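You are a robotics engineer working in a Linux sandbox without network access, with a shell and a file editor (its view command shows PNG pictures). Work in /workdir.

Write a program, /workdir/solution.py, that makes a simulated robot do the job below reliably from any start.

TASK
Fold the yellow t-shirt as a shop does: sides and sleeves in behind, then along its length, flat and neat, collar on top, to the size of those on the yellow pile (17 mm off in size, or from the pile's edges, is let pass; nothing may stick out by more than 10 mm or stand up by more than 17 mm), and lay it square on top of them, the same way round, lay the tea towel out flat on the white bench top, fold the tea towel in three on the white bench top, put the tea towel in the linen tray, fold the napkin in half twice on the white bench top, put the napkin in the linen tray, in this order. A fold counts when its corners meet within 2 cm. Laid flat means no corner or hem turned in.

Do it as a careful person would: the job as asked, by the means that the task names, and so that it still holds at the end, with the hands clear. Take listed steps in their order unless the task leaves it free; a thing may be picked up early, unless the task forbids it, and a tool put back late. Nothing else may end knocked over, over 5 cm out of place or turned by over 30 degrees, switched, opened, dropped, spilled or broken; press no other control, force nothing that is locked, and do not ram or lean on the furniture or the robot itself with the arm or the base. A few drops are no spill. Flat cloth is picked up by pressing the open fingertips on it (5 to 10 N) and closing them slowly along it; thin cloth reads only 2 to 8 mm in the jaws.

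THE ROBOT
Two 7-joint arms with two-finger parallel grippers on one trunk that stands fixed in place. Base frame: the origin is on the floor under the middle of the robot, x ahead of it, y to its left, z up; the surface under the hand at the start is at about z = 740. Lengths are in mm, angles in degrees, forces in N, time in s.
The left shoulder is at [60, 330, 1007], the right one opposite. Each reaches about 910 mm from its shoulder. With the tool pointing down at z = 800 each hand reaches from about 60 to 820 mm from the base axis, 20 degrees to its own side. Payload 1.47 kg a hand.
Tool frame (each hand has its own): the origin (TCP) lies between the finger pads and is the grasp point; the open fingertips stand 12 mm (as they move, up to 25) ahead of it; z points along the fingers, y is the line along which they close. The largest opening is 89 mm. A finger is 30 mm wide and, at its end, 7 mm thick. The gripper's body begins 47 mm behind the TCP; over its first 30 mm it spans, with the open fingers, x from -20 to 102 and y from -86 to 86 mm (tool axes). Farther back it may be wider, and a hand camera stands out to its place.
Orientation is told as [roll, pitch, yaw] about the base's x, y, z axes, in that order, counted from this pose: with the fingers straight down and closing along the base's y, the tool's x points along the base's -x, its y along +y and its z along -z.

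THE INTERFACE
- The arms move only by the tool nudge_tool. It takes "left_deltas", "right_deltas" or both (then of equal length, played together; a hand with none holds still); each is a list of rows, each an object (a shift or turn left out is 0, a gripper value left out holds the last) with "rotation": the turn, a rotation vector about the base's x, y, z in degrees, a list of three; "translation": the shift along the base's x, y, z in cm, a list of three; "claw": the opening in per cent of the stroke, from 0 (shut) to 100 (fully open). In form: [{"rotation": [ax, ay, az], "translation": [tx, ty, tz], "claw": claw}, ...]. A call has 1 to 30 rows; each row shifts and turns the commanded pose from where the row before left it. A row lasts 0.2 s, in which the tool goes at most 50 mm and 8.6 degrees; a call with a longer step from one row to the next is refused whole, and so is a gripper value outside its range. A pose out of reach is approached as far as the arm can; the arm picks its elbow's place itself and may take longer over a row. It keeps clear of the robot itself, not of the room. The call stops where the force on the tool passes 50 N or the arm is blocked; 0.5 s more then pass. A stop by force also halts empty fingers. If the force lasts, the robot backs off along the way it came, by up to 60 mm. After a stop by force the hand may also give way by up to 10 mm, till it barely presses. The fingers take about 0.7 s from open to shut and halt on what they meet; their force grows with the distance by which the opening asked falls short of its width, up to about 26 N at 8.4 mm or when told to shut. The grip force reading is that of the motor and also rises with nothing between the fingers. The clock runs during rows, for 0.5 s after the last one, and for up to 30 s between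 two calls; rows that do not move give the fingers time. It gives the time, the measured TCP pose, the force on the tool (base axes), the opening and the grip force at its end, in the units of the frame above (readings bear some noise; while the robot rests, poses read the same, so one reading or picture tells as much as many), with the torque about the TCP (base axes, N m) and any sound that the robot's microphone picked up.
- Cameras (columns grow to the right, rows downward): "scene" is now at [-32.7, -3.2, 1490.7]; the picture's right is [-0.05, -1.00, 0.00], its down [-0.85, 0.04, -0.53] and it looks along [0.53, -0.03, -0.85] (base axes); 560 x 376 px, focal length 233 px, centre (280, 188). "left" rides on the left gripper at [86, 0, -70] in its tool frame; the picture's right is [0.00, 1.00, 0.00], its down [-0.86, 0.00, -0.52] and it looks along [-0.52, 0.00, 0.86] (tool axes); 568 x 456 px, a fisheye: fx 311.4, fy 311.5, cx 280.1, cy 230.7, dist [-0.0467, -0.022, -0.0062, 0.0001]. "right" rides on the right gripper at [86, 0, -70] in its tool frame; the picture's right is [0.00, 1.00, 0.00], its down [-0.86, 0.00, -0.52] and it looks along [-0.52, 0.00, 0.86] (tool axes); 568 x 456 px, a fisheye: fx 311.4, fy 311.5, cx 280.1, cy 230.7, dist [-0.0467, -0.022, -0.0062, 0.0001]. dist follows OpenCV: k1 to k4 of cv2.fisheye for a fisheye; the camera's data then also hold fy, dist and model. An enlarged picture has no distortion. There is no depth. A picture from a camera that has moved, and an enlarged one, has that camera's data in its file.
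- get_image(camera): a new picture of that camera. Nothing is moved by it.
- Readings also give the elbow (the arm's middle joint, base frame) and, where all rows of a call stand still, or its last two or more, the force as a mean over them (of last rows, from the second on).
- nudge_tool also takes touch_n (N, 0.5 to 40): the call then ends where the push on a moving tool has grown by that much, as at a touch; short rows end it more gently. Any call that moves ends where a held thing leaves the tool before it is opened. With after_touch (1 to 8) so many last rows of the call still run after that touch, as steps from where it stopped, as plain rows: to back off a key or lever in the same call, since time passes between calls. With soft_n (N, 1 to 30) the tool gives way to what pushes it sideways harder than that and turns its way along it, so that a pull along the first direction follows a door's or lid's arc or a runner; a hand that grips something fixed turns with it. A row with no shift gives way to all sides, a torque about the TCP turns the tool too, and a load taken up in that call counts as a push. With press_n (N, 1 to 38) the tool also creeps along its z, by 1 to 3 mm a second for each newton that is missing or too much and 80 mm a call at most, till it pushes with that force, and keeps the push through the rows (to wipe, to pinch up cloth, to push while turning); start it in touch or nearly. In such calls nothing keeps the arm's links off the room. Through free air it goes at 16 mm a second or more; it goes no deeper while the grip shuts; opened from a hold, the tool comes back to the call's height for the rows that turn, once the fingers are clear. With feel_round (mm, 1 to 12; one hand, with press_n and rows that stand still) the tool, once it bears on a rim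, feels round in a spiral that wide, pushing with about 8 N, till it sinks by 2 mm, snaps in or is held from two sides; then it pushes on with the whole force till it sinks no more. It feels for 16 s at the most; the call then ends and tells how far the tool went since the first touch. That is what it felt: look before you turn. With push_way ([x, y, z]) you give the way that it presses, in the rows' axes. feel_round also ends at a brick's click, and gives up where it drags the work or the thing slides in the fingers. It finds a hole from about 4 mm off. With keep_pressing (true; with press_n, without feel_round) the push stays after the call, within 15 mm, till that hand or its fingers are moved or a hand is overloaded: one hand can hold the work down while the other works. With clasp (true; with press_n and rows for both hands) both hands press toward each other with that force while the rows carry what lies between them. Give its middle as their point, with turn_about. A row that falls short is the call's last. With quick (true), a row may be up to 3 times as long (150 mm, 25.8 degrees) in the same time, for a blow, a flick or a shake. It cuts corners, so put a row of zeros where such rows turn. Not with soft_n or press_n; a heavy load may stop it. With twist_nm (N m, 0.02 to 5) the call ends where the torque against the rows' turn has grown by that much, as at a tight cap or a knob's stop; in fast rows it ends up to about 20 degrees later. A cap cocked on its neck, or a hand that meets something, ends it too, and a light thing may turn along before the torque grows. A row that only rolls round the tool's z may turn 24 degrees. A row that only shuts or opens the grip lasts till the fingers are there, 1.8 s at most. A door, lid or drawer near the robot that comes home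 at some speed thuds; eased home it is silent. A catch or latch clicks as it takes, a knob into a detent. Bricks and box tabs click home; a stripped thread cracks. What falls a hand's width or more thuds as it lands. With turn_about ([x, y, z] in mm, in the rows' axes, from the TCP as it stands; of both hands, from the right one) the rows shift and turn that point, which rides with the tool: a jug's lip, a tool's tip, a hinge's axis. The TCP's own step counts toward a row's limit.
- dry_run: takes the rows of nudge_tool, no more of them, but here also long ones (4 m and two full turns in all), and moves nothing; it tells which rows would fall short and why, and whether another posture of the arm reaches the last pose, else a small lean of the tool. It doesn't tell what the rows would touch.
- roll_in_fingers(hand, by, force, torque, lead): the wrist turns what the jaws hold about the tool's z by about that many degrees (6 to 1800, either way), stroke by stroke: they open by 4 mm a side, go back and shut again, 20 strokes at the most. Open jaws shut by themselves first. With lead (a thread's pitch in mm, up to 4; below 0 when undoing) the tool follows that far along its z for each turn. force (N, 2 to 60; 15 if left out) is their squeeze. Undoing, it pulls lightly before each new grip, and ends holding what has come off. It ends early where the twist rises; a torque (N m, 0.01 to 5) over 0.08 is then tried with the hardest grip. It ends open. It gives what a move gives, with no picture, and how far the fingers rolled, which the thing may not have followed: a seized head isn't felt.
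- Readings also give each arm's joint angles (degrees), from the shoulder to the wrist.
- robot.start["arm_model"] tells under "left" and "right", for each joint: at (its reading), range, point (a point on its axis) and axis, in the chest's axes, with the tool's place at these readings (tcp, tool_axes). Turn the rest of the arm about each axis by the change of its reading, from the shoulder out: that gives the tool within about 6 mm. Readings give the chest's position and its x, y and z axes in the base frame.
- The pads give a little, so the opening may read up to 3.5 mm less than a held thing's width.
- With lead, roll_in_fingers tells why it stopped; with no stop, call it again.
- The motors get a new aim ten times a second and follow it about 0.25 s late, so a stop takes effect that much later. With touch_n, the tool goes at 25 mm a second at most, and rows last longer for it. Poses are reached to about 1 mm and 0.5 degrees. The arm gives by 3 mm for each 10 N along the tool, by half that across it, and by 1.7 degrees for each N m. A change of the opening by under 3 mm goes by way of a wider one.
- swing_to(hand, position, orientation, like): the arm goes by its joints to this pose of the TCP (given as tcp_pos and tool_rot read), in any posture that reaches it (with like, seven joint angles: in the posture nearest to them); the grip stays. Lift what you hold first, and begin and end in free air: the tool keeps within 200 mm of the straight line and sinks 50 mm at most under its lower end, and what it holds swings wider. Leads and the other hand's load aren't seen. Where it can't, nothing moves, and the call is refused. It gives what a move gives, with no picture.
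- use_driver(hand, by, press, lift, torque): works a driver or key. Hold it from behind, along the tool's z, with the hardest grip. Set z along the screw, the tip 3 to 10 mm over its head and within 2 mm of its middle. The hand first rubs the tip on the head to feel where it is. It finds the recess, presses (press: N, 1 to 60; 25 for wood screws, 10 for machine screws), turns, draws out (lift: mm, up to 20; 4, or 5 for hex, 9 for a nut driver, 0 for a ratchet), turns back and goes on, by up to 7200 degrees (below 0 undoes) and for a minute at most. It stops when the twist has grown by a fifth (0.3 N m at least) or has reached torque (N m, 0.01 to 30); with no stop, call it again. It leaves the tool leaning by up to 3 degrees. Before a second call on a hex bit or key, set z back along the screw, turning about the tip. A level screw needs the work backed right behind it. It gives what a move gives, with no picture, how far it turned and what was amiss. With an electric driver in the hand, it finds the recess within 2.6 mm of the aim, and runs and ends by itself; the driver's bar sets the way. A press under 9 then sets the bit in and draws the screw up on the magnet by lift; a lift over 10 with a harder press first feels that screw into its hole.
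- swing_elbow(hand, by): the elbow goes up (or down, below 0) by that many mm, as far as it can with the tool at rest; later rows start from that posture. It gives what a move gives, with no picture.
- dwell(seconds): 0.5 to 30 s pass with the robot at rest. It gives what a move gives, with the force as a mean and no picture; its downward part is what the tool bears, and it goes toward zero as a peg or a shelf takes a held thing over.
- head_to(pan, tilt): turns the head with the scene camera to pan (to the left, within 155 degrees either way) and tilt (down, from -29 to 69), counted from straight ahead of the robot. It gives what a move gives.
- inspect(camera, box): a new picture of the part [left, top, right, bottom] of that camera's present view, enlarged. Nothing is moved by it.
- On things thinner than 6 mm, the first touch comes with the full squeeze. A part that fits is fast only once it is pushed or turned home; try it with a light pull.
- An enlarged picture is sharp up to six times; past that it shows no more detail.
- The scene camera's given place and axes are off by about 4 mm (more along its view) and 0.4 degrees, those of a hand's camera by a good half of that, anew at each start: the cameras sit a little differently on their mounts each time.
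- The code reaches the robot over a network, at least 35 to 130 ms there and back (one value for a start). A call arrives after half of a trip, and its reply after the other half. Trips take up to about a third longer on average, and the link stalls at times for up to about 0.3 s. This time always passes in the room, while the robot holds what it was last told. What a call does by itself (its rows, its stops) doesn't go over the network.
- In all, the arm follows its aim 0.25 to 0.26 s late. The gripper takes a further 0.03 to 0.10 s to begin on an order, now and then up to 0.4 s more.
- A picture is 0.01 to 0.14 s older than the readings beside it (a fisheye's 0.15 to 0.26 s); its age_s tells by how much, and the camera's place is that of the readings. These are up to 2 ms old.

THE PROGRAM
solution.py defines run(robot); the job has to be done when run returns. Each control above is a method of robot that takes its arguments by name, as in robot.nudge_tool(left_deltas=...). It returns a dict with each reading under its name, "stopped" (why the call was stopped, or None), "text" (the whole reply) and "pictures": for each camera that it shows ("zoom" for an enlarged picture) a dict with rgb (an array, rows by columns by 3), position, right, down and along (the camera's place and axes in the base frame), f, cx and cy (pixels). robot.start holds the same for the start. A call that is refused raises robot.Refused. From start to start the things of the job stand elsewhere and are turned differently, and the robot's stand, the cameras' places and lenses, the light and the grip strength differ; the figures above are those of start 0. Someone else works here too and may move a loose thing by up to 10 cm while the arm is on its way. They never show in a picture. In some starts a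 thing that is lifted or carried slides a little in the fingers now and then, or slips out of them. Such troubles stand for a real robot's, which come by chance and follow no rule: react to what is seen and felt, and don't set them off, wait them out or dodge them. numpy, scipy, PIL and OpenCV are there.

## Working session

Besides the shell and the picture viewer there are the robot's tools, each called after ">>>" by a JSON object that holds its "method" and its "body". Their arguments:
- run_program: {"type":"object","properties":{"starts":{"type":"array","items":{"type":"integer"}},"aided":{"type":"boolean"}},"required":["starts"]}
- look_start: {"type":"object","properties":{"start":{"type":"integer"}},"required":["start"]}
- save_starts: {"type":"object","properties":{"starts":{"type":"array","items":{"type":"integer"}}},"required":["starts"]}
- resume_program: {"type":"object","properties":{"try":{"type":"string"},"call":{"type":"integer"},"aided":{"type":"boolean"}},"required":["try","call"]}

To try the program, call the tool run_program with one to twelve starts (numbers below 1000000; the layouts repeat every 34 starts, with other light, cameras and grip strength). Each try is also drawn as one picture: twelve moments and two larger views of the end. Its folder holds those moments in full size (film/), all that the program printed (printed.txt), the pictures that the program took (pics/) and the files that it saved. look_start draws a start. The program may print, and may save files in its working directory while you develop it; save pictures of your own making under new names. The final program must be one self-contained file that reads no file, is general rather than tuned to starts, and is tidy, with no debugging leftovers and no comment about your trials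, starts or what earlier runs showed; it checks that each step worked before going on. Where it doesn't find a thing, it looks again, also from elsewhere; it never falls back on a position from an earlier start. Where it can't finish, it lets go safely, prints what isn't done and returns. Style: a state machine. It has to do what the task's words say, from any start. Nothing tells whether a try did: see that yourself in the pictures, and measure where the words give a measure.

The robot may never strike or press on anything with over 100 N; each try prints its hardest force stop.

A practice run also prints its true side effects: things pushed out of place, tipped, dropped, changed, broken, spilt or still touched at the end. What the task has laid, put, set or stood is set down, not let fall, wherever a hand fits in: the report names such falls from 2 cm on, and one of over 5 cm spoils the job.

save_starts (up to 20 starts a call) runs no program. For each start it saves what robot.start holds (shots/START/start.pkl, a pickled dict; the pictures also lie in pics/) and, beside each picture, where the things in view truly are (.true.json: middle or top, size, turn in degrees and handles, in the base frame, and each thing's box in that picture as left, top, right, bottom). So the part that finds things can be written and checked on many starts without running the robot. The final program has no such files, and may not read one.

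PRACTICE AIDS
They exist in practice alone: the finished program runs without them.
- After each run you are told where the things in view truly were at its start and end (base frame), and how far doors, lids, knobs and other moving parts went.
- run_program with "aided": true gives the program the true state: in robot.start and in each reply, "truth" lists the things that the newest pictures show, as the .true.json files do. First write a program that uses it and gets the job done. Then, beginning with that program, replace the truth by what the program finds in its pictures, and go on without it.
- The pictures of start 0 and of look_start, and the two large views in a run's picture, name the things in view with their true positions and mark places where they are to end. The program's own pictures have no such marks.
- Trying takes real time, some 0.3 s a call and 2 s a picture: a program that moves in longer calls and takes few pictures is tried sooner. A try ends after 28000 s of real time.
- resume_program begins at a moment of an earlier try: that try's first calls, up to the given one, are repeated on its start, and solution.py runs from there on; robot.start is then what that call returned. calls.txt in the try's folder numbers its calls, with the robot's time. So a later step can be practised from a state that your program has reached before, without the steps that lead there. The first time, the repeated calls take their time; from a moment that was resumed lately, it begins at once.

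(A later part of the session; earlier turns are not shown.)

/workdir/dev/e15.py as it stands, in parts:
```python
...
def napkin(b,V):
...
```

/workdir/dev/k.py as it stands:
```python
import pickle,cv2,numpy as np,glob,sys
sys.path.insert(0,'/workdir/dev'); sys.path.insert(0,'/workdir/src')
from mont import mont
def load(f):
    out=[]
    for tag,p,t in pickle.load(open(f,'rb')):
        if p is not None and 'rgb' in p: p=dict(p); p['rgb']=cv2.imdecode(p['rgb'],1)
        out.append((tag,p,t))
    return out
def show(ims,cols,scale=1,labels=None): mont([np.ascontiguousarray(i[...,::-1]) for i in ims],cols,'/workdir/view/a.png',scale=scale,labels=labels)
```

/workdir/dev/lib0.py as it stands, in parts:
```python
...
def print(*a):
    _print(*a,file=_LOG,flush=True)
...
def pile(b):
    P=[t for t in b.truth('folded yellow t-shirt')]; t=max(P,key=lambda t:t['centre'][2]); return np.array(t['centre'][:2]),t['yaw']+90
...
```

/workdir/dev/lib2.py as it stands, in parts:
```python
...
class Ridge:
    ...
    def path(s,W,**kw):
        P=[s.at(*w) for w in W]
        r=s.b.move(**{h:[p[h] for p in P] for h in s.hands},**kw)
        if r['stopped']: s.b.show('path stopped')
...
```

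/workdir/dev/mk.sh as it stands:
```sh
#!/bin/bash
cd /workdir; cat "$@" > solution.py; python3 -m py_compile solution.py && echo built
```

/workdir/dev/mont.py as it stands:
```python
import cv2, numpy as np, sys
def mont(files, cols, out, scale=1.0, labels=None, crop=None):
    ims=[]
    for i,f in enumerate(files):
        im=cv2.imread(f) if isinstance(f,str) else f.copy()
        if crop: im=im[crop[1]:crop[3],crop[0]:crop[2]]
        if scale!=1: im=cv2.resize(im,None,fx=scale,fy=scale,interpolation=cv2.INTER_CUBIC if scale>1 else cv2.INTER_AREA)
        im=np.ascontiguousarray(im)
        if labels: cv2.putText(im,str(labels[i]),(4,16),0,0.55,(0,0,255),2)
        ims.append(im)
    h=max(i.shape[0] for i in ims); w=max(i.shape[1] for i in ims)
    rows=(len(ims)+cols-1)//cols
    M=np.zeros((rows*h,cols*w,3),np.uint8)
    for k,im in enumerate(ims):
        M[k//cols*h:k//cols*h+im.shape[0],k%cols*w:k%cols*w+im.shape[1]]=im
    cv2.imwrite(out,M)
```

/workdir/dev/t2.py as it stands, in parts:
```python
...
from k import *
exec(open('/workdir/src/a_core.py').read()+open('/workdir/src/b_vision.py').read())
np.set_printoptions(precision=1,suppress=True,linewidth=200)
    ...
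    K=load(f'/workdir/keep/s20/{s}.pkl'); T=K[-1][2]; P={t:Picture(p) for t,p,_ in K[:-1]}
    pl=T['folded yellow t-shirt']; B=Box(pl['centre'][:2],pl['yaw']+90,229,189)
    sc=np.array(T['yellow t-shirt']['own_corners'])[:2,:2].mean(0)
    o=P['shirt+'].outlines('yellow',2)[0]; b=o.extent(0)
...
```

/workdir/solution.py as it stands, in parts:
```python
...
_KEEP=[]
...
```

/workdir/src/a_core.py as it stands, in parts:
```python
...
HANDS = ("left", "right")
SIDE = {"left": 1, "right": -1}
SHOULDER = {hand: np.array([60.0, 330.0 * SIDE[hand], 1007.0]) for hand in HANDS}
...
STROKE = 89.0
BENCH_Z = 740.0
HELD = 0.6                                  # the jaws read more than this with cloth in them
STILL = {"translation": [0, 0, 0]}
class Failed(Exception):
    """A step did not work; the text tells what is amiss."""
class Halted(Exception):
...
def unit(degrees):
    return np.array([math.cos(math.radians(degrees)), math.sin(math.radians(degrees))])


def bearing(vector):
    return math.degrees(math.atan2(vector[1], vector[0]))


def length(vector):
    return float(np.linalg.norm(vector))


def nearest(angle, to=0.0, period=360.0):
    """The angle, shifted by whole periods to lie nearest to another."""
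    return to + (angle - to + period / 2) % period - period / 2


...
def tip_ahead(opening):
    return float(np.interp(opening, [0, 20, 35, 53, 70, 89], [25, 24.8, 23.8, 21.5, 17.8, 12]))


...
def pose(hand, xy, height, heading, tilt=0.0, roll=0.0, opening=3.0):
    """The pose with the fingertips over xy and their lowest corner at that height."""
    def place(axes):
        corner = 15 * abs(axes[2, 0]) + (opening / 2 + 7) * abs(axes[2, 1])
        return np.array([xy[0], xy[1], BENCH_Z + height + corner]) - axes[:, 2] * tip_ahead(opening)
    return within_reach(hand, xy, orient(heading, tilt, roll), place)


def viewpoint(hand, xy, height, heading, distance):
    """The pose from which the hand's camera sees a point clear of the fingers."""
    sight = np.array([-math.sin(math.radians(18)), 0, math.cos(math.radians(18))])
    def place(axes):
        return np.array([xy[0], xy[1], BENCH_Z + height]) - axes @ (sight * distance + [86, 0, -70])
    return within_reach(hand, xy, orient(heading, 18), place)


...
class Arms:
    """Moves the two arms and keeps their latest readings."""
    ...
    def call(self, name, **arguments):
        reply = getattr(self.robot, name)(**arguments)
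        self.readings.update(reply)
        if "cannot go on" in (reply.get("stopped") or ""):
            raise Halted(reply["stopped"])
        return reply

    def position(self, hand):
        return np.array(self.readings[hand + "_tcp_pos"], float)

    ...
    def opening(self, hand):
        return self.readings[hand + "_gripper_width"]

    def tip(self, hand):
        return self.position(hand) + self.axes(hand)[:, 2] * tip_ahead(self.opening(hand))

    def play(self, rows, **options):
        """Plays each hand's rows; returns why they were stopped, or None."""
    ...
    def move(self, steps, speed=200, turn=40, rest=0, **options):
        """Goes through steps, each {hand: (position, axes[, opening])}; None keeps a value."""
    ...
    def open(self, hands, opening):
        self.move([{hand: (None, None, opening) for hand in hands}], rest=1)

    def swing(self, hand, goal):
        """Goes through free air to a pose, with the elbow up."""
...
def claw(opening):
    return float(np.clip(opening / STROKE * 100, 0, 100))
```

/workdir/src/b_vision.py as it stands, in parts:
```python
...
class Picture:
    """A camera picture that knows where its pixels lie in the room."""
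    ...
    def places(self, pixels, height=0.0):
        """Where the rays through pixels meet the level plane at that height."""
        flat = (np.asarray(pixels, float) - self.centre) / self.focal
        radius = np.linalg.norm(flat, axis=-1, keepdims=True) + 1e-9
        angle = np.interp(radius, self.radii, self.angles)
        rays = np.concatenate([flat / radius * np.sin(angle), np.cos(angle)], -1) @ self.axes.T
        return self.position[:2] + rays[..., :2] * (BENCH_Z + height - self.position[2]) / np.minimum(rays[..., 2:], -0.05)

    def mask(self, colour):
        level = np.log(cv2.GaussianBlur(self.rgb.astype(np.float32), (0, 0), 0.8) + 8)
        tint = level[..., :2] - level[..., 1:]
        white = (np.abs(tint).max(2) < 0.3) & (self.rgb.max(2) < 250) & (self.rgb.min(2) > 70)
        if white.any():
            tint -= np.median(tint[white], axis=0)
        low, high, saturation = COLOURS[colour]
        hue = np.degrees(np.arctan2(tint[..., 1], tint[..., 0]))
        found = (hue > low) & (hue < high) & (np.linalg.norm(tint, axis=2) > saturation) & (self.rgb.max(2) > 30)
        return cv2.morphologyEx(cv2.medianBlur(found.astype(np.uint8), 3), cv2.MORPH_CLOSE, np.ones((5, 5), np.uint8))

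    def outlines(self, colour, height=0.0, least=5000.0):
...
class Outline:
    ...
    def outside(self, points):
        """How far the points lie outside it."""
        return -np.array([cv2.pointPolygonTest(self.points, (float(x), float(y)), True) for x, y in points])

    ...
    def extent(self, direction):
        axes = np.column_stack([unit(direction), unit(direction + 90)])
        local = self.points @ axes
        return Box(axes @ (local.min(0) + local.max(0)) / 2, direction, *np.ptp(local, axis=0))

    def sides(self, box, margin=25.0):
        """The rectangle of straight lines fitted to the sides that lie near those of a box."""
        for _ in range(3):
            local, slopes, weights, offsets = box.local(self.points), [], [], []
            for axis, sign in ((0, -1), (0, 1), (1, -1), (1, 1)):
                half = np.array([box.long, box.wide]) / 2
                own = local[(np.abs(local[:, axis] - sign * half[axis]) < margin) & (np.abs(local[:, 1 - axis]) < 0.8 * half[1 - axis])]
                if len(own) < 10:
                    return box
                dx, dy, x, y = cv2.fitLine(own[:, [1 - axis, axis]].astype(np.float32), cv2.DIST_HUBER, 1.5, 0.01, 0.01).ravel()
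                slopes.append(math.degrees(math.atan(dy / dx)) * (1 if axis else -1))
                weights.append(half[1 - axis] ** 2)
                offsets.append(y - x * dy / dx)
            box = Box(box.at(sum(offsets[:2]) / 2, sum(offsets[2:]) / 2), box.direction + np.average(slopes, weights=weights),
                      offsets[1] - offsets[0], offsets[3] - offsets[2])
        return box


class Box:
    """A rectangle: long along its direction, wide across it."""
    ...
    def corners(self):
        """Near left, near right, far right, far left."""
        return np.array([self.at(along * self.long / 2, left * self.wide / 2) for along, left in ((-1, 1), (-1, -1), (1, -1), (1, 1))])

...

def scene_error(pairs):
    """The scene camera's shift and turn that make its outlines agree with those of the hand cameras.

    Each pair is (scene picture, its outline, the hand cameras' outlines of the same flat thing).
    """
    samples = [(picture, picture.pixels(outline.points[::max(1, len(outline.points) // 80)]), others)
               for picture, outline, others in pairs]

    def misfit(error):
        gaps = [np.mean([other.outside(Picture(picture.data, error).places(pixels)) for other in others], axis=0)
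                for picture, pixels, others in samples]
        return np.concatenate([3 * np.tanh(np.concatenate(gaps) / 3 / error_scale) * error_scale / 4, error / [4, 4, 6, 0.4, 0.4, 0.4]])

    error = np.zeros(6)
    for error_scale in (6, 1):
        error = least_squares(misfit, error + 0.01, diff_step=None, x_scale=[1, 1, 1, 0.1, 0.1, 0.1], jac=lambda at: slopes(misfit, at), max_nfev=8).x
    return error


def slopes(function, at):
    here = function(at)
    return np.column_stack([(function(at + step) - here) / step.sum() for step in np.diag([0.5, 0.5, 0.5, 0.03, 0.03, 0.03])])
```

View /workdir/view/a.png

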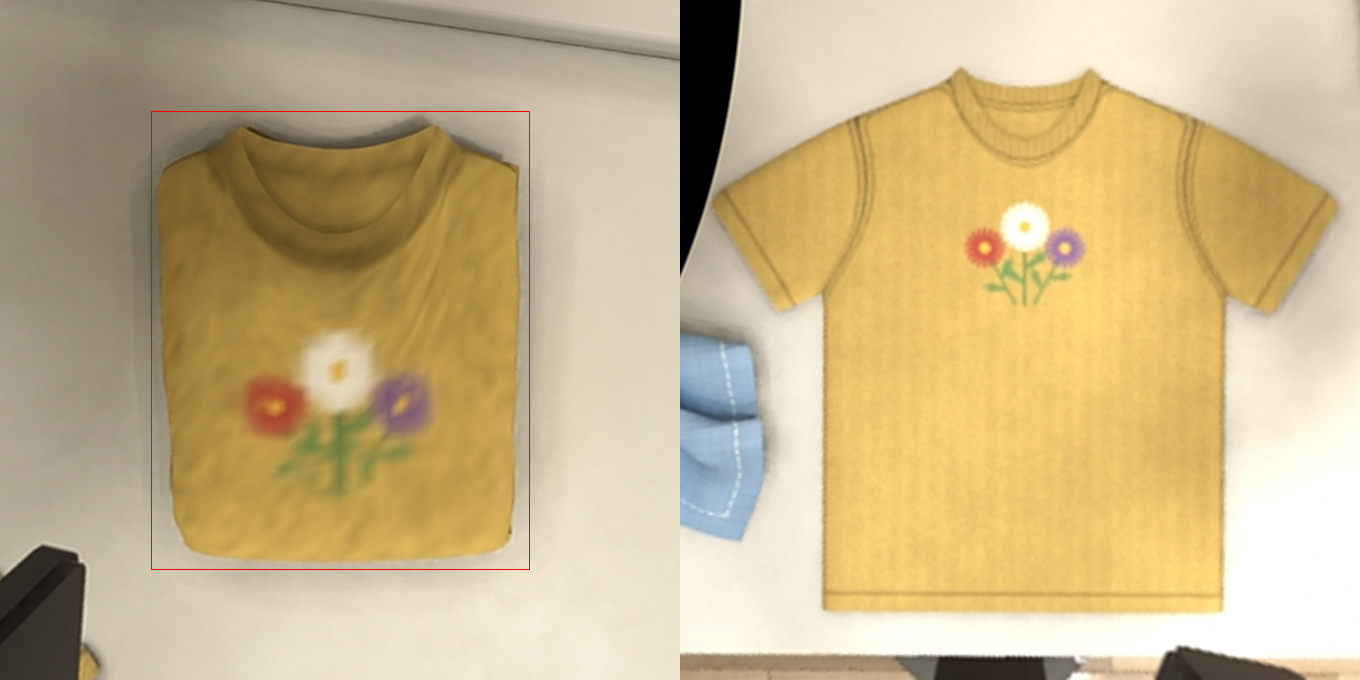

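```bash
cd /workdir; python3 - <<'E'
s=open('src/b_vision.py').read()
s=s.replace('''        return cv2.morphologyEx(cv2.medianBlur(found.astype(np.uint8), 3), cv2.MORPH_CLOSE, np.ones((5, 5), np.uint8))
''','''        found = cv2.medianBlur(found.astype(np.uint8), 3)
        return cv2.morphologyEx(found, cv2.MORPH_CLOSE, np.ones((5, 5), np.uint8)) if self.focal[0] > 400 else found
''')
i=s.index('def scene_error')
s=s[:i]+'''def scene_error(pairs):
    """The scene camera's shift and turn that make its outlines agree with those of the hand cameras.

    Each pair is (scene picture, its outline, the hand cameras' outlines of the same flat thing).
    """
    samples = [(picture, picture.pixels(outline.points[::max(1, len(outline.points) // 80)]), others)
               for picture, outline, others in pairs]
    steps = np.diag([0.5, 0.5, 0.5, 0.03, 0.03, 0.03])

    def misfit(error, limit):
        gaps = [np.mean([other.outside(Picture(picture.data, error).places(pixels)) for other in others], axis=0)
                for picture, pixels, others in samples]
        return np.r_[np.tanh(np.concatenate(gaps) / limit) * limit / 4, error / [4, 4, 6, 0.4, 0.4, 0.4]]

    def slopes(error, limit):
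        here = misfit(error, limit)
        return np.column_stack([(misfit(error + step, limit) - here) / step.sum() for step in steps])

    error = np.zeros(6)
    for limit in (18, 3):
        error = least_squares(misfit, error + 0.01, slopes, x_scale=steps.sum(0) * 3, max_nfev=8, args=(limit,)).x
    return error


class Eyes:
    """Takes pictures and finds things in them."""

    def __init__(self, arms):
        self.arms = arms
        self.error = np.zeros(6)
        self.last = None

    def take(self, camera="scene"):
        data = self.arms.call("get_image", camera=camera)["pictures"][camera]
        self.last = Picture(data, self.error) if camera == "scene" else Picture(data)
        return self.last

    def enlarge(self, picture, points, height, camera="scene"):
        """A new picture of the part of a view that holds these points."""
        pixels = picture.pixels(points, height)
        size = picture.rgb.shape[1::-1]
        low, high = np.clip(pixels.min(0), 0, np.subtract(size, 20)), np.clip(pixels.max(0), 20, size)
        data = self.arms.call("inspect", camera=camera, box=[int(edge) for edge in (*low, *high)])["pictures"]["zoom"]
        self.last = Picture(data, self.error) if camera == "scene" else Picture(data)
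        return self.last

    def from_above(self, hand, xy, height, distance, heading=None):
        heading = bearing(xy - SHOULDER[hand][:2]) if heading is None else heading
        self.arms.swing(hand, viewpoint(hand, xy, height, heading, distance))
        if self.arms.opening(hand) < 80:
            self.arms.open([hand], STROKE)
        return self.take(hand)

    def find(self, name, colour, height=0.0, near=None):
        """The outline of the largest thing of that colour, or of the one nearest to a place."""
        self.arms.stow()
        scene = self.take()
        rough = choose(scene.outlines(colour, height), near)
        if rough is not None:
            frame = rough.extent(0)
            frame = Box(frame.middle, 0, frame.long + 50, frame.wide + 50)
            fine = choose(self.enlarge(scene, frame.corners(), height).outlines(colour, height), rough.middle)
            if fine is not None:
                return fine
        for hand, xy in (("left", (480, 0)), ("left", (600, 450)), ("right", (550, -400))):
            rough = choose(self.from_above(hand, np.array(xy), height, 450).outlines(colour, height), near)
            if rough is not None:
                rough = choose(self.from_above(hand, rough.middle, height, 450).outlines(colour, height), rough.middle)
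            self.arms.stow()
            if rough is not None:
                return rough
        raise Failed(f"the {name} is not in sight")

    def calibrate(self):
        """Corrects the scene camera by what the hand cameras see of the flat shirt and napkin."""
        pairs = []
        for name, colour, hand, headings, distance in (("t-shirt", "yellow", "left", (70, -110), 480),
                                                       ("napkin", "pink", "right", (90, -90), 400)):
            outline = self.find(name, colour)
            picture = self.last
            others = [choose(self.from_above(hand, outline.middle, 0, distance, heading).outlines(colour), outline.middle)
                      for heading in headings]
            others = [other for other in others if other is not None and length(other.middle - outline.middle) < 40]
            if others and picture.position[2] > 1400:
                pairs.append((picture, outline, others))
        if pairs:
            self.error = scene_error(pairs)

    def front_edge(self):
        """The x at which the bench top begins."""
        self.arms.stow()
        scene = self.take()
        xs = np.arange(430.0, 100.0, -2)
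        pixels = scene.pixels(np.stack(np.meshgrid(xs, np.linspace(-90, 90, 13)), -1)).astype(np.float32)
        red = np.median(cv2.remap(scene.rgb[..., 0], pixels[..., 0], pixels[..., 1], cv2.INTER_LINEAR), axis=0)
        return float(xs[np.argmax(red < 0.6 * np.median(red[:50]))] + 5)


def choose(outlines, near=None):
    """The first outline, or the one nearest to a place."""
    if near is not None:
        outlines = sorted((outline for outline in outlines if length(outline.middle - near) < 250),
                          key=lambda outline: length(outline.middle - near))
    return outlines[0] if outlines else None


'''
s=s.replace('''    def sides(self, box''','''    def edge(self, box, margin=20.0):
        """The box turned and shifted so that its near end lies along the outline's straight edge there."""
        for _ in range(3):
            local = box.local(self.points)
            own = local[(np.abs(local[:, 0] + box.long / 2) < margin) & (np.abs(local[:, 1]) < 0.4 * box.wide)]
            if len(own) < 10:
                break
            dx, dy, x, y = cv2.fitLine(own[:, ::-1].astype(np.float32), cv2.DIST_HUBER, 1.5, 0.01, 0.01).ravel()
            end, direction = box.at(y - x * dy / dx), box.direction - math.degrees(math.atan(dy / dx))
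            box = Box(end + unit(direction) * box.long / 2, direction, box.long, box.wide)
        return box

    def span(self, box, start, stop):
        """The mean offsets of its right and left edge from the box's axis, over a stretch along it."""
        local = box.local(self.points)
        local = local[(local[:, 0] > start) & (local[:, 0] < stop)]
        middle = (local[:, 1].min() + local[:, 1].max()) / 2
        return float(np.median(local[local[:, 1] < middle, 1])), float(np.median(local[local[:, 1] > middle, 1]))

    def sides(self, box''')
open('src/b_vision.py','w').write(s)
E
cat > src/c_cloth.py <<'E'
# ---------------------------------------------------------------- handling cloth

PINCH_FORCE = 6.5


def pinch(arms, grips, opening, thickness=1.0, clear=3.0, tries=3):
    """Pinches up cloth with each hand of grips = {hand: (xy, heading, tilt)}; tells whether all hold some."""
    def above(height):
        return {hand: (*pose(hand, xy, height, heading, tilt, 0, opening), opening) for hand, (xy, heading, tilt) in grips.items()}

    for hand, goal in above(70).items():
        arms.swing(hand, goal)
    for attempt in range(tries):
        arms.move([above(35 if attempt else 70)], rest=2)
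        arms.move([above(thickness + clear)], speed=130, rest=2)
        widths = np.linspace(opening, 5 + 0.6 * thickness, max(1, round((opening - 4) / 9)) + 1)[1:]
        creep = {"translation": [0, 0, -0.01]}
        rows = [STILL] * (6 + int(clear // 3)) + [dict(creep, claw=claw(width)) for width in widths] + [creep]
        arms.play({hand: rows for hand in grips}, press_n=PINCH_FORCE)
        arms.play({hand: [STILL, {"claw": 0}, STILL] for hand in grips}, press_n=2.5)
        grips = {hand: grip for hand, grip in grips.items() if arms.opening(hand) < HELD}
        if not grips:
            return True
        arms.move([{hand: (arms.position(hand) + [0, 0, 6], None, 22) for hand in grips}], rest=1)
    return False


def rub(arms, hand, route, twist, height, force=2.0, speed=50):
    """Slides a cloth along a route of places and twists it, with the open fingertips pressed on it."""
    far = max(route, key=lambda xy: length(xy - SHOULDER[hand][:2]))
    axes = pose(hand, far, height + 30, bearing(route[0] - SHOULDER[hand][:2]), opening=STROKE)[1]

    def at(xy, z, share):
        turned = Rotation.from_euler("z", twist * (share - 0.5), degrees=True).as_matrix() @ axes
        return np.array([xy[0], xy[1], z]) - turned[:, 2] * tip_ahead(STROKE), turned, STROKE

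    arms.swing(hand, at(route[0], BENCH_Z + height + 70, 0))
    arms.move([{hand: at(route[0], BENCH_Z + height + 12, 0)}], rest=2)
    arms.shift([hand], (0, 0, -height - 20), touch_n=force)
    z = arms.tip(hand)[2]
    shares = np.linspace(0, 1, len(route))
    arms.move([{hand: at(xy, z, share)[:2]} for xy, share in zip(route[1:], shares[1:])], speed=speed, turn=15,
              press_n=force, push_way=[0, 0, -1])
    arms.shift([hand], (0, 0, 70), speed=150)


def withdraw(arms, hands=HANDS):
    arms.shift(hands, (0, 70, 60), speed=240)
    arms.stow(hands)


class Ridge:
    """A line of cloth, pinched up by one hand or two, that is to be laid over in some direction.

    Each hand has (its place to the left of the ridge's middle, its heading from that direction, its tilt).
    """

    def __init__(self, arms, **hands):
        self.arms, self.hands = arms, hands

    def poses(self, middle, direction, height, roll=0.0, opening=3.0):
        """A roll leans the hands forward, so that the fingers trail."""
        return {hand: pose(hand, middle + unit(direction + 90) * left, height, direction + heading, tilt,
                           roll * np.sign(heading), opening) for hand, (left, heading, tilt) in self.hands.items()}

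    def pinch(self, middle, direction, opening, **options):
        return pinch(self.arms, {hand: (middle + unit(direction + 90) * left, direction + heading, tilt)
                                 for hand, (left, heading, tilt) in self.hands.items()}, opening, **options)

    def held(self):
        return all(self.arms.opening(hand) >= HELD for hand in self.hands)

    def stretch(self, by):
        """Has the hands hold the ridge that much farther apart."""
        middle = np.mean([left for left, _, _ in self.hands.values()])
        self.hands = {hand: (left + np.sign(left - middle) * by / 2, *rest) for hand, (left, *rest) in self.hands.items()}

    def carry(self, steps, **options):
        """Goes through steps of (middle, direction, height[, roll])."""
        return self.arms.move([self.poses(*step) for step in steps], **options)

    def sweep(self, origin, direction, steps, **options):
        """Goes through steps of (distance from the origin, height[, roll])."""
        return self.carry([(origin + unit(direction) * ahead, direction, *rest) for ahead, *rest in steps], **options)

    def lay(self, end, direction, hang, height, roll, floor=0.0, drag=30.0):
        """Lays the hanging cloth out so that it trails behind the ridge, which comes to rest at the end."""
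        start = -hang - drag
        self.sweep(end, direction, [(start - 25, floor + hang + 30, roll)], speed=150)
        self.sweep(end, direction, [(start + 15, floor + hang - 15, roll), (22 - hang, floor + hang - 22, roll),
                                    (-45, max(height, floor + 45), roll), (0, height, roll)], speed=130)

    def release(self, end, direction, height, roll, opening=24.0, ahead=25.0):
        poses = self.poses(end, direction, height, roll, opening)
        self.arms.move([{hand: (*goal, opening) for hand, goal in poses.items()}], rest=2)
        self.sweep(end, direction, [(ahead, height + 20, roll, opening), (1.3 * ahead, height + 90, roll / 2, opening)], speed=180)


E
cat > src/d_shirt.py <<'E'
# ---------------------------------------------------------------- the t-shirt

PILE_HEIGHT = 42.0
BENCH_DEPTH = 740.0
SIDE_FOLD = 90.0            # from the shirt's centre line to each side fold
HEM_SHARE = 0.478           # the share of the shirt's length that goes underneath
FOLD_GRIP = 68.0            # from the centre line to each hand on the cross fold
FOLD_OPENING = 60.0
GRIP_BEHIND = 95.0          # from the folded shirt's middle back to the fingertips on the fold
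AXLE = 56.0                 # a towed shirt pivots this far beyond its middle
TOW_BEND = 50.0
TOW_HEIGHT = 75.0
TOW_LEAD = 6.0
FOLD_ROLL = 35.0
RUB_FORCE = 2.0
PRINT_BEHIND = 33.0         # from the folded shirt's middle back to its two outer flowers

# The ridge's way for each side, as (distance outward, height, roll): up and in, then down and out.
TUCKS = {1: ([(-30, 60), (-140, 180)], [(10, 24, 30), (25, 10, 30)]),
         -1: ([(-25, 60), (-70, 130), (-145, 168)], [(-100, 140), (-45, 83, 15), (-8, 21, 30), (10, 10, 30)])}


def shirt_frame(outline):
    """The box round the unfolded length of the shirt, with its near end on the hem."""
    frame = outline.extent(0)
    right, left = outline.span(frame, 40 - frame.long / 2, 200 - frame.long / 2)
    frame = outline.edge(Box(frame.at(0, (right + left) / 2), 0, frame.long, left - right))
    right, left = outline.span(frame, 40 - frame.long / 2, 200 - frame.long / 2)
    long = outline.extent(frame.direction).long
    return Box(frame.at((long - frame.long) / 2, (right + left) / 2), frame.direction, long, left - right)


def tuck_side(arms, frame, side):
    """Folds the side and sleeve beyond the fold line in behind the shirt."""
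    middle = frame.at(210 - frame.long / 2, side * SIDE_FOLD)
    outward = frame.direction + 90 * side
    near, far = ("right", "left") if middle[1] - 65 * side > 0 else ("left", "right")
    ridge = Ridge(arms, **{near: (175 * side, -90 * side, 0), far: (-175 * side, -90 * side, 0)})
    held = ridge.pinch(middle, outward, 32, thickness=4, clear=6)
    if held:
        up, down = TUCKS[side]
        ridge.sweep(middle, outward, up, speed=150)
        ridge.sweep(middle, outward, down, speed=120)
        ahead, height, roll = down[-1]
        ridge.release(middle + unit(outward) * ahead, outward, height - 6, roll, opening=31)
    else:
        ridge.release(middle, outward, 4, 0, ahead=0)
    arms.stow((near, far) if side * SIDE[near] < 0 else (far, near))
    return held


def flowers(picture, near, height):
    """The middle of the shirt's two outer flowers and the direction of its collar, or None."""
    red, purple = (choose(picture.outlines(colour, height, 120), near) for colour in ("red", "purple"))
    if red is None or purple is None or not 35 < length(red.middle - purple.middle) < 85:
        return None
    return (red.middle + purple.middle) / 2, bearing(red.middle - purple.middle) - 90


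def find_pile(eyes, shirt):
    """The box of the pile's top, directed toward the collar."""
    eyes.arms.stow()
    others = [outline for outline in eyes.take().outlines("yellow", PILE_HEIGHT - 15) if length(outline.middle - shirt) > 200]
    for xy in [outline.middle for outline in others] + [np.array([720.0, -330.0])]:
        for _ in range(2):
            picture = eyes.from_above("right", xy, PILE_HEIGHT, 300)
            outline = choose(picture.outlines("yellow", PILE_HEIGHT - 10), xy)
            if outline is None:
                break
            if length(outline.middle - xy) < 25:
                red = choose(picture.outlines("red", PILE_HEIGHT, 120), outline.middle)
                box = outline.box(0 if red is None else bearing(red.middle - outline.middle) - 135)
                if 190 < box.long < 250 and 155 < box.wide < 210:
                    return box
            xy = outline.middle
    raise Failed("the pile is not in sight")


def tow_route(pile, wall):
    """Places of the right hand and directions of the shirt that draw it by its fold's corner onto the pile.

    The shirt follows the hand like a trailer. The route is worked out backward from the pile, clear of
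    the wall, to a start on the bench at which both hands can lay the shirt down.
    """
    slant, tongue = bearing((GRIP_BEHIND, FOLD_GRIP)), math.hypot(GRIP_BEHIND, FOLD_GRIP) + AXLE
    last = pile.direction + TOW_LEAD + slant
    options = []
    for approach in range(90, 140, 5):
        axle = pile.middle + unit(last) * AXLE
        axles = [(axle, last)]
        for trail in np.linspace(last, approach, 7)[1:]:
            axle = axle + unit((trail + axles[-1][1]) / 2) * TOW_BEND * math.radians(abs(trail - axles[-1][1]))
            axles.append((axle, trail))
        back = np.array([max(0.0, max(axle[0] for axle, _ in axles) + 135 - wall), 0])
        route = [(axle - back - unit(trail) * tongue, trail - slant) for axle, trail in axles]
        grip, direction = route[-1]
        for _ in range(20):
            grip = grip + unit(approach) * 25
            route.append((grip, direction))
            if pile.local(grip)[1] > pile.wide / 2 + 20:
                collar = grip + unit(direction) * 255
                strain = max(length(grip + unit(direction + 90) * 2 * FOLD_GRIP - SHOULDER["left"][:2]) - 780,
                             length(collar - SHOULDER["right"][:2]) - 830, collar[0] + 40 - wall, 0)
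                options.append((strain * 5 + (approach - 90) * 2 + len(route) * 5, route[::-1]))
    return min(options, key=lambda option: option[0])[1]


def fold_onto_pile(arms, frame, pile, wall):
    """Folds the narrowed shirt across, lays it beside the pile and draws it up onto it."""
    middle, toward_hem = frame.at((HEM_SHARE - 0.5) * frame.long), frame.direction + 180
    ridge = Ridge(arms, left=(-FOLD_GRIP, -90, 0), right=(FOLD_GRIP, 90, 0))
    if not ridge.pinch(middle, toward_hem, FOLD_OPENING, thickness=8, clear=14):
        ridge.release(middle, toward_hem, 8, 0, ahead=0)
        withdraw(arms)
        return False
    ridge.sweep(middle, toward_hem, [(-25, 60), (-90, 150), (-150, 240)], speed=150)
    route = tow_route(pile, wall)
    grip, direction = route[0]
    ridge.lay(grip + unit(direction + 90) * FOLD_GRIP, direction + 180, 205, TOW_HEIGHT, 15, drag=20)
    arms.open(["left"], 40)
    arms.shift(["left"], (*(unit(direction + 135) * 20), 110), speed=150)
    arms.stow(["left"])
    ridge = Ridge(arms, right=(0, 90, 0))
    steps = [(grip, direction + 180, TOW_HEIGHT, 15) for grip, direction in route[1:-6]]
    steps += [(grip, direction + 180, height, roll) for (grip, direction), height, roll in
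              zip(route[-6:], np.linspace(TOW_HEIGHT, PILE_HEIGHT + 12, 6), np.linspace(15, FOLD_ROLL, 6))]
    ridge.carry(steps, speed=80, turn=20)
    ridge.release(*steps[-1][:2], PILE_HEIGHT + 2, FOLD_ROLL, opening=36, ahead=30)
    return True


def shirt_on_pile(eyes, pile):
    """The box that the shirt takes up, told from its print."""
    picture = eyes.from_above("right", pile.middle, PILE_HEIGHT, 300)
    picture = eyes.enlarge(picture, Box(pile.middle, pile.direction, 290, 260).corners(), PILE_HEIGHT + 20, "right")
    seen = flowers(picture, pile.middle, PILE_HEIGHT + 22)
    if seen is None:
        raise Failed("the t-shirt does not lie face up on the pile")
    return Box(seen[0] + unit(seen[1]) * PRINT_BEHIND, nearest(seen[1], pile.direction), pile.long, pile.wide)


def square_up(arms, shirt, pile):
    shift, twist = pile.middle - shirt.middle, pile.direction - shirt.direction
    shift = shift * (1 + 4 / max(length(shift), 4))
    rub(arms, "right", [shirt.middle, shirt.middle + shift], twist + np.clip(twist, -5, 5), PILE_HEIGHT + 35, RUB_FORCE)


E
cat > dev/hook.py <<'E'
# ---- dev hooks
import time, pickle, builtins, traceback
np.set_printoptions(precision=1, suppress=True, linewidth=200)
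_LOG=open('log.txt','w'); _T0=time.time(); _KEEP=[]; _A=[None]; TAG=['']
def log(*a): builtins.print(*[round(x,1) if isinstance(x,float) else x for x in a],file=_LOG,flush=True)
def stamp(): return f"[{_A[0].readings['clock']:.0f}/{time.time()-_T0:.0f}]"
def truth(name): return [t for t in _A[0].readings.get('truth',[]) if t['name']==name]
def dump(): pickle.dump(_KEEP,open('keep.pkl','wb'))
STARTS= {0: [440, 466, 1000], 1: [425, 183, 1073], 2: [460, 446, 985], 3: [408, 220, 1031], 4: [410, 214, 1024], 5: [503, 418, 1041], 6: [404, 226, 1078], 7: [389, 346, 1063], 8: [387, 254, 1074], 9: [381, 420, 1063], 10: [426, 425, 1087], 11: [410, 215, 1065], 12: [477, 450, 1014], 13: [410, 214, 1041], 14: [391, 248, 1068], 15: [482, 370, 1012], 16: [428, 175, 1076], 17: [476, 407, 1068], 18: [425, 323, 1002], 19: [417, 200, 1075], 20: [431, 261, 1078], 21: [500, 414, 996], 22: [415, 205, 1053], 23: [419, 379, 1087], 24: [442, 371, 987], 25: [419, 197, 1023], 26: [426, 266, 1012], 27: [419, 196, 1075], 28: [452, 454, 1009], 29: [484, 420, 999], 30: [468, 234, 982], 31: [451, 404, 1087], 32: [456, 450, 1048], 33: [443, 230, 979]}
def layout(robot):
    p=np.array(robot.start['left_tcp_pos'])
    return min(STARTS,key=lambda s:np.linalg.norm(p-STARTS[s]))
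_call=Arms.call
def _logged(self,name,**kw):
    _A[0]=self
    r=_call(self,name,**kw)
    st=r.get('stopped')
    if st and 'as much as was asked' not in st: log('  STOP',stamp(),TAG[0],name,st[:130])
    if name in('get_image','inspect'):
        p=dict(r['pictures']['zoom' if name=='inspect' else kw['camera']]); p['rgb']=cv2.imencode('.png',np.ascontiguousarray(p['rgb']))[1]
        _KEEP.append((TAG[0]+':'+kw['camera'][0]+('z' if name=='inspect' else ''),p,r.get('truth')))
    if kw.get('press_n')==2.5: log('  pinch',stamp(),*[f"{h[0]}{self.opening(h)}" for h in HANDS if h+'_deltas' in kw])
    return r
Arms.call=_logged
def note(tag,obj): _KEEP.append((tag,None,obj))
def bx(b): return f"({b.middle[0]:.0f},{b.middle[1]:.0f}) {b.direction:.1f}deg {b.long:.0f}x{b.wide:.0f}"
Box.__repr__=bx
def guarded(f,*a):
    try: f(*a)
    except Exception as e: log('EXC',stamp(),repr(e)[:250],[l.strip()[-60:] for l in traceback.format_exc().split('\n') if 'line' in l][-5:-1])
E
cat > dev/s2.py <<'E'
def stereo(eyes,pile,tag):
    TAG[0]=tag; s=shirt_on_pile(eyes,pile); a=eyes.arms; t=truth('yellow t-shirt')
    log(' ',tag,stamp(),'print off',pile.local(s.middle),s.direction-pile.direction,*( ['true',pile.local(np.array(t[0]['corners'])[:,:2]).round().astype(int).tolist(),'top',t[0]['top_z']-782] if t else []))
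    TAG[0]=tag+'b'; a.shift(['right'],(-25,-50,0)); p=eyes.take('right'); eyes.enlarge(p,Box(pile.middle,pile.direction,290,260).corners(),PILE_HEIGHT+20,'right')
    return s
def shirt(arms):
    eyes=Eyes(arms); arms.stow(); arms.call('head_to',pan=0,tilt=58); TAG[0]='cal'; eyes.calibrate(); note('error',eyes.error); front=eyes.front_edge()
    TAG[0]='flat'; f=shirt_frame(eyes.find('t-shirt','yellow',2)); log('front',front,'flat',f,truth('yellow t-shirt')[0]['own_corners'][:2]); body=f.wide
    tuck_side(arms,f,1)
    TAG[0]='one'; g=shirt_frame(eyes.find('t-shirt','yellow',4)); log(' one',stamp(),g)
    tuck_side(arms,Box(g.at(0,(body-g.wide)/2),g.direction,g.long,body),-1)
    TAG[0]='two'; o=eyes.find('t-shirt','yellow',7); g=shirt_frame(o); log(' two',stamp(),g,o.box(),[np.round(o.span(g,s,s+80)) for s in(-200,-40,100)])
    TAG[0]='pile'; pile=find_pile(eyes,g.middle); note('pile',(pile.middle,pile.direction)); r=tow_route(pile,front+BENCH_DEPTH); log(' pile',pile,'start',r[0],'end',r[-1]); arms.stow()
    _stow=Arms.stow
    def peek(self,hands=HANDS):
        _stow(self,hands); TAG[0]='laid'; eyes.enlarge(eyes.take(),Box(r[0][0]+unit(r[0][1]+36)*115,0,360,380).corners(),10)
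    Arms.stow=peek
    fold_onto_pile(arms,Box(g.middle,g.direction,g.long,g.wide),pile,front+BENCH_DEPTH); Arms.stow=_stow
    for k in range(3):
        s=stereo(eyes,pile,f'on{k}')
        if k==2 or (length(s.middle-pile.middle)<4 and abs(s.direction-pile.direction)<2): break
        square_up(arms,s,pile)
    arms.stow(); TAG[0]='end'; eyes.enlarge(eyes.take(),Box(pile.middle,0,340,340).corners(),40); log('end',stamp())
def run(robot):
    L=layout(robot)
    V={0:{},1:dict(TOW_BEND=0,RUB_FORCE=3.5),2:dict(FOLD_OPENING=46),3:dict(TOW_BEND=100,FOLD_ROLL=45),4:dict(FOLD_GRIP=76,RUB_FORCE=3.5),5:dict(TOW_BEND=0,TOW_HEIGHT=100),
       6:dict(FOLD_OPENING=72,RUB_FORCE=1.2),7:dict(FOLD_GRIP=55,RUB_FORCE=5),9:dict(TOW_HEIGHT=60,FOLD_ROLL=20),11:dict(FOLD_OPENING=46,FOLD_GRIP=76,TOW_BEND=100),12:dict(FOLD_ROLL=45,RUB_FORCE=3.5),31:{}}[L]
    globals().update(V); log('L',L,V)
    guarded(shirt,Arms(robot)); dump()
E
dev/mk.sh src/a_core.py src/b_vision.py src/c_cloth.py src/d_shirt.py dev/hook.py dev/s2.py
cat > dev/t3.py <<'E'
import sys,time; sys.path.insert(0,'/workdir/dev')
from k import *
exec(''.join(open(f'/workdir/src/{n}.py').read() for n in('a_core','b_vision','c_cloth','d_shirt')))
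np.set_printoptions(precision=1,suppress=True,linewidth=200)
Box.__repr__=lambda b:f"({b.middle[0]:.0f},{b.middle[1]:.0f}) {b.direction:.1f}deg {b.long:.0f}x{b.wide:.0f}"
for s in range(12):
    K=load(f'/workdir/keep/s20/{s}.pkl'); T=K[-1][2]; P={t:Picture(p) for t,p,_ in K[:-1]}
    class A:
        def stow(s): pass
    e=Eyes(A()); e.take=lambda:P['scene']
    print(s,e.front_edge(),T['white bench top']['top'][0]-370,shirt_frame(P['shirt'].outlines('yellow')[0]),[(o.middle,round(o.area)) for o in P['scene'].outlines('yellow')],[len(P['scene'].outlines(c)) for c in('pink','blue','wood')],flowers(P['shirt'],np.array([520,0]),3))
for c,a,w in(((632,-317),2,935),((772,-317),22,935),((794,-233),-5,935),((828,-337),-9,985),((811,-400),8,985),((767,-292),-23,935),((692,-431),-2,935),((881,-300),0,1035)):
    r=tow_route(Box(c,a,218,181),w); print(c,a,len(r),r[0],r[-7],r[-1])
E
python3 dev/t3.py
```

```text
built
0 187.0 195.0 (450,119) 0.4deg 449x331 [(array([449.4, 119. ]), 154060), (array([ 652.2, -326.7]), 41607)] [1, 1, 2] (array([525.4, 119.7]), 0.14492848279540738)
1 179.0 195.0 (441,-31) -0.4deg 451x334 [(array([441.5, -31.7]), 156910), (array([ 781.6, -334.5]), 44281)] [1, 1, 1] (array([517.3, -32.2]), -0.8225211917862367)
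2 193.0 195.0 (455,72) 0.0deg 449x332 [(array([454.9,  72.3]), 155203), (array([ 776.7, -274.3]), 41627)] [1, 1, 2] (array([530.6,  71.9]), -0.542276081617743)
3 189.0 195.0 (453,23) 0.1deg 451x334 [(array([453. ,  23.3]), 155888), (array([ 664.8, -362.9]), 42140)] [1, 1, 1] (array([529. ,  23.4]), -0.25158857280739255)
4 231.0 245.0 (502,-31) 0.0deg 449x332 [(array([503.1, -30.8]), 153984), (array([ 851.8, -345.9]), 42146)] [1, 1, 2] (array([578.5, -30.7]), -0.3248686151614919)
5 185.0 195.0 (448,18) 0.1deg 450x333 [(array([448.4,  17.7]), 155800), (array([ 816.1, -240.4]), 42470)] [1, 1, 1] (array([524.9,  18.2]), 0.008303638182454165)
6 229.0 245.0 (498,-36) -0.0deg 446x331 [(array([497.9, -36. ]), 154561), (array([ 830.5, -419.4]), 43842)] [1, 1, 2] (array([573.9, -35.5]), -0.04687037342900169)
7 189.0 195.0 (449,66) -0.1deg 445x330 [(array([449.4,  65.7]), 151914), (array([ 654.8, -370.7]), 41859)] [1, 1, 2] (array([525.3,  65.8]), 0.1818564341752733)
8 189.0 195.0 (451,12) -0.0deg 451x334 [(array([451.9,  11.1]), 157584), (array([ 670. , -378.3]), 43720)] [1, 1, 1] (array([528. ,  11.7]), -0.06816261497672826)
9 179.0 195.0 (439,75) -0.1deg 444x331 [(array([438.2,  74.5]), 152279), (array([ 768. , -292.1]), 39760)] [1, 1, 2] (array([514. ,  73.5]), -0.4471823211153776)
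10 197.0 195.0 (460,75) -0.4deg 453x334 [(array([459. ,  75.6]), 157715), (array([ 730.9, -320. ]), 42706)] [1, 1, 2] (array([535.3,  74.7]), -0.8526553133562231)
11 193.0 195.0 (458,-34) 0.1deg 452x334 [(array([458.1, -34.3]), 158167), (array([ 720.1, -450.2]), 44299)] [1, 1, 1] (array([533.7, -33.8]), -0.15501029842741332)
(632, -317) 2 16 (array([ 678.3, -182.1]), np.float64(64.40531150095688)) (array([ 717.3, -403.6]), np.float64(64.40531150095688)) (array([ 547.4, -397.6]), 8.0)
(772, -317) 22 15 (array([ 775.5, -193.6]), np.float64(89.40531150095688)) (array([ 890.2, -357.4]), np.float64(89.40531150095688)) (array([ 718.1, -421.6]), 28.0)
(794, -233) -5 15 (array([ 766.2, -104.6]), np.float64(99.40531150095688)) (array([ 907.6, -246.1]), np.float64(99.40531150095688)) (array([ 641.1, -302.6]), 1.0)
(828, -337) -9 18 (array([ 773. , -154.1]), np.float64(94.40531150095688)) (array([ 949.8, -364.7]), np.float64(94.40531150095688)) (array([ 681.7, -399.9]), -3.0)
(811, -400) 8 19 (array([ 768.1, -192. ]), np.float64(89.40531150095688)) (array([ 940.1, -437.7]), np.float64(89.40531150095688)) (array([ 726.1, -489. ]), 14.0)
(767, -292) -23 16 (array([ 761., -155.]), np.float64(89.40531150095688)) (array([ 890.1, -339.3]), np.float64(89.40531150095688)) (array([ 602. , -329.3]), -17.0)
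(692, -431) -2 17 (array([ 731.6, -269.2]), np.float64(69.40531150095688)) (array([ 796.3, -510.7]), np.float64(69.40531150095688)) (array([ 602. , -505.5]), 4.0)
(881, -300) 0 24 (array([707. , -11.5]), np.float64(99.40531150095688)) (array([1007.5, -312.1]), np.float64(99.40531150095688)) (array([ 753.9, -377.6]), 6.0)
```

```bash
cd /workdir; python3 - <<'E'
s=open('src/d_shirt.py').read()
i=s.index('def tow_route'); j=s.index('def fold_onto_pile')
s=s[:i]+'''def tow_route(pile, wall):
    """Places of the right hand and directions of the shirt that draw it by its fold's corner onto the pile.

    The shirt follows the hand like a trailer. Routes are worked out backward from the pile to a start on
    the bench; the best keeps within both hands' reach and off the wall, and ends least short of the pile.
    """
    slant, tongue = bearing((GRIP_BEHIND, FOLD_GRIP)), math.hypot(GRIP_BEHIND, FOLD_GRIP) + AXLE
    last = pile.direction + TOW_LEAD + slant
    options = []
    for short in range(0, 130, 10):
        for approach in range(90, 140, 10):
            axle, trail = pile.middle - [short, 0] + unit(last) * AXLE, last
            route, strain = [(axle - unit(trail) * tongue, trail - slant)], 0.0
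            for step in range(26):
                turn = (90 - last) / 6 if step < 6 else min(5.0, approach - trail)
                axle = axle + unit(trail + turn / 2) * (TOW_BEND * math.radians(abs(turn)) if step < 6 else 25)
                trail += turn
                grip, direction = axle - unit(trail) * tongue, trail - slant
                route.append((grip, direction))
                strain = max(strain, axle[0] + 130 - wall, grip[0] + 70 - wall, length(grip - SHOULDER["right"][:2]) - 835)
                if step >= 6 and pile.local(grip)[1] > pile.wide / 2 + 15:
                    collar = grip + unit(direction) * 225
                    start = max(length(grip + unit(direction + 90) * 2 * FOLD_GRIP - SHOULDER["left"][:2]) - 810,
                                length(collar - SHOULDER["right"][:2]) - 850, collar[0] + 50 - wall)
                    options.append((5 * max(strain, start) + short + (approach - 90) / 2 + 2 * step, route[::-1]))
    return min(options, key=lambda option: option[0])[1]


'''+s[j:]
s=s.replace("ridge.lay(grip + unit(direction + 90) * FOLD_GRIP, direction + 180, 205, TOW_HEIGHT, 15, drag=20)","ridge.lay(grip + unit(direction + 90) * FOLD_GRIP, direction + 180, 205, TOW_HEIGHT, 15, drag=5)")
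open('src/d_shirt.py','w').write(s)
s=open('src/c_cloth.py').read()
s=s.replace("[(start - 25, floor + hang + 30, roll)]","[(start - 10, floor + hang + 30, roll)]")
open('src/c_cloth.py','w').write(s)
E
sed -i 's/^for s in range(12)/for s in range(0)/; s/print(c,a,len(r),r\[0\],r\[-7\],r\[-1\])/print(c,a,len(r),r[0][0],round(r[0][1]),"maxx",round(max(g[0] for g,_ in r)),r[-1][0],"mid",r[-1][0]+unit(r[-1][1]+35.6)*117)/' dev/t3.py; python3 dev/t3.py; dev/mk.sh src/a_core.py src/b_vision.py src/c_cloth.py src/d_shirt.py dev/hook.py dev/s2.py
```

```text
(632, -317) 2 16 [ 688.1 -190. ] 54 maxx 688 [ 547.4 -397.6] mid [ 632.1 -316.9]
(772, -317) 22 17 [ 814.  -154.5] 94 maxx 850 [ 720.  -421.6] mid [ 772.1 -316.8]
(794, -233) -5 16 [787.2 -88.5] 94 maxx 807 [ 600.2 -302.6] mid [ 694.1 -232.9]
(828, -337) -9 20 [ 802.  -117.1] 94 maxx 886 [ 669.6 -399.9] mid [ 768.1 -336.9]
(811, -400) 8 20 [ 799.8 -179.8] 84 maxx 887 [ 715.3 -489. ] mid [ 791.1 -399.9]
(767, -292) -23 17 [ 816.1 -136.6] 94 maxx 852 [ 606.3 -329.3] mid [ 717.2 -291.9]
(692, -431) -2 16 [ 753.3 -304.6] 54 maxx 753 [ 602.  -505.5] mid [ 692.1 -430.9]
(881, -300) 0 21 [767.3 -58.7] 94 maxx 868 [ 673.6 -377.6] mid [ 761.1 -299.9]
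built
```

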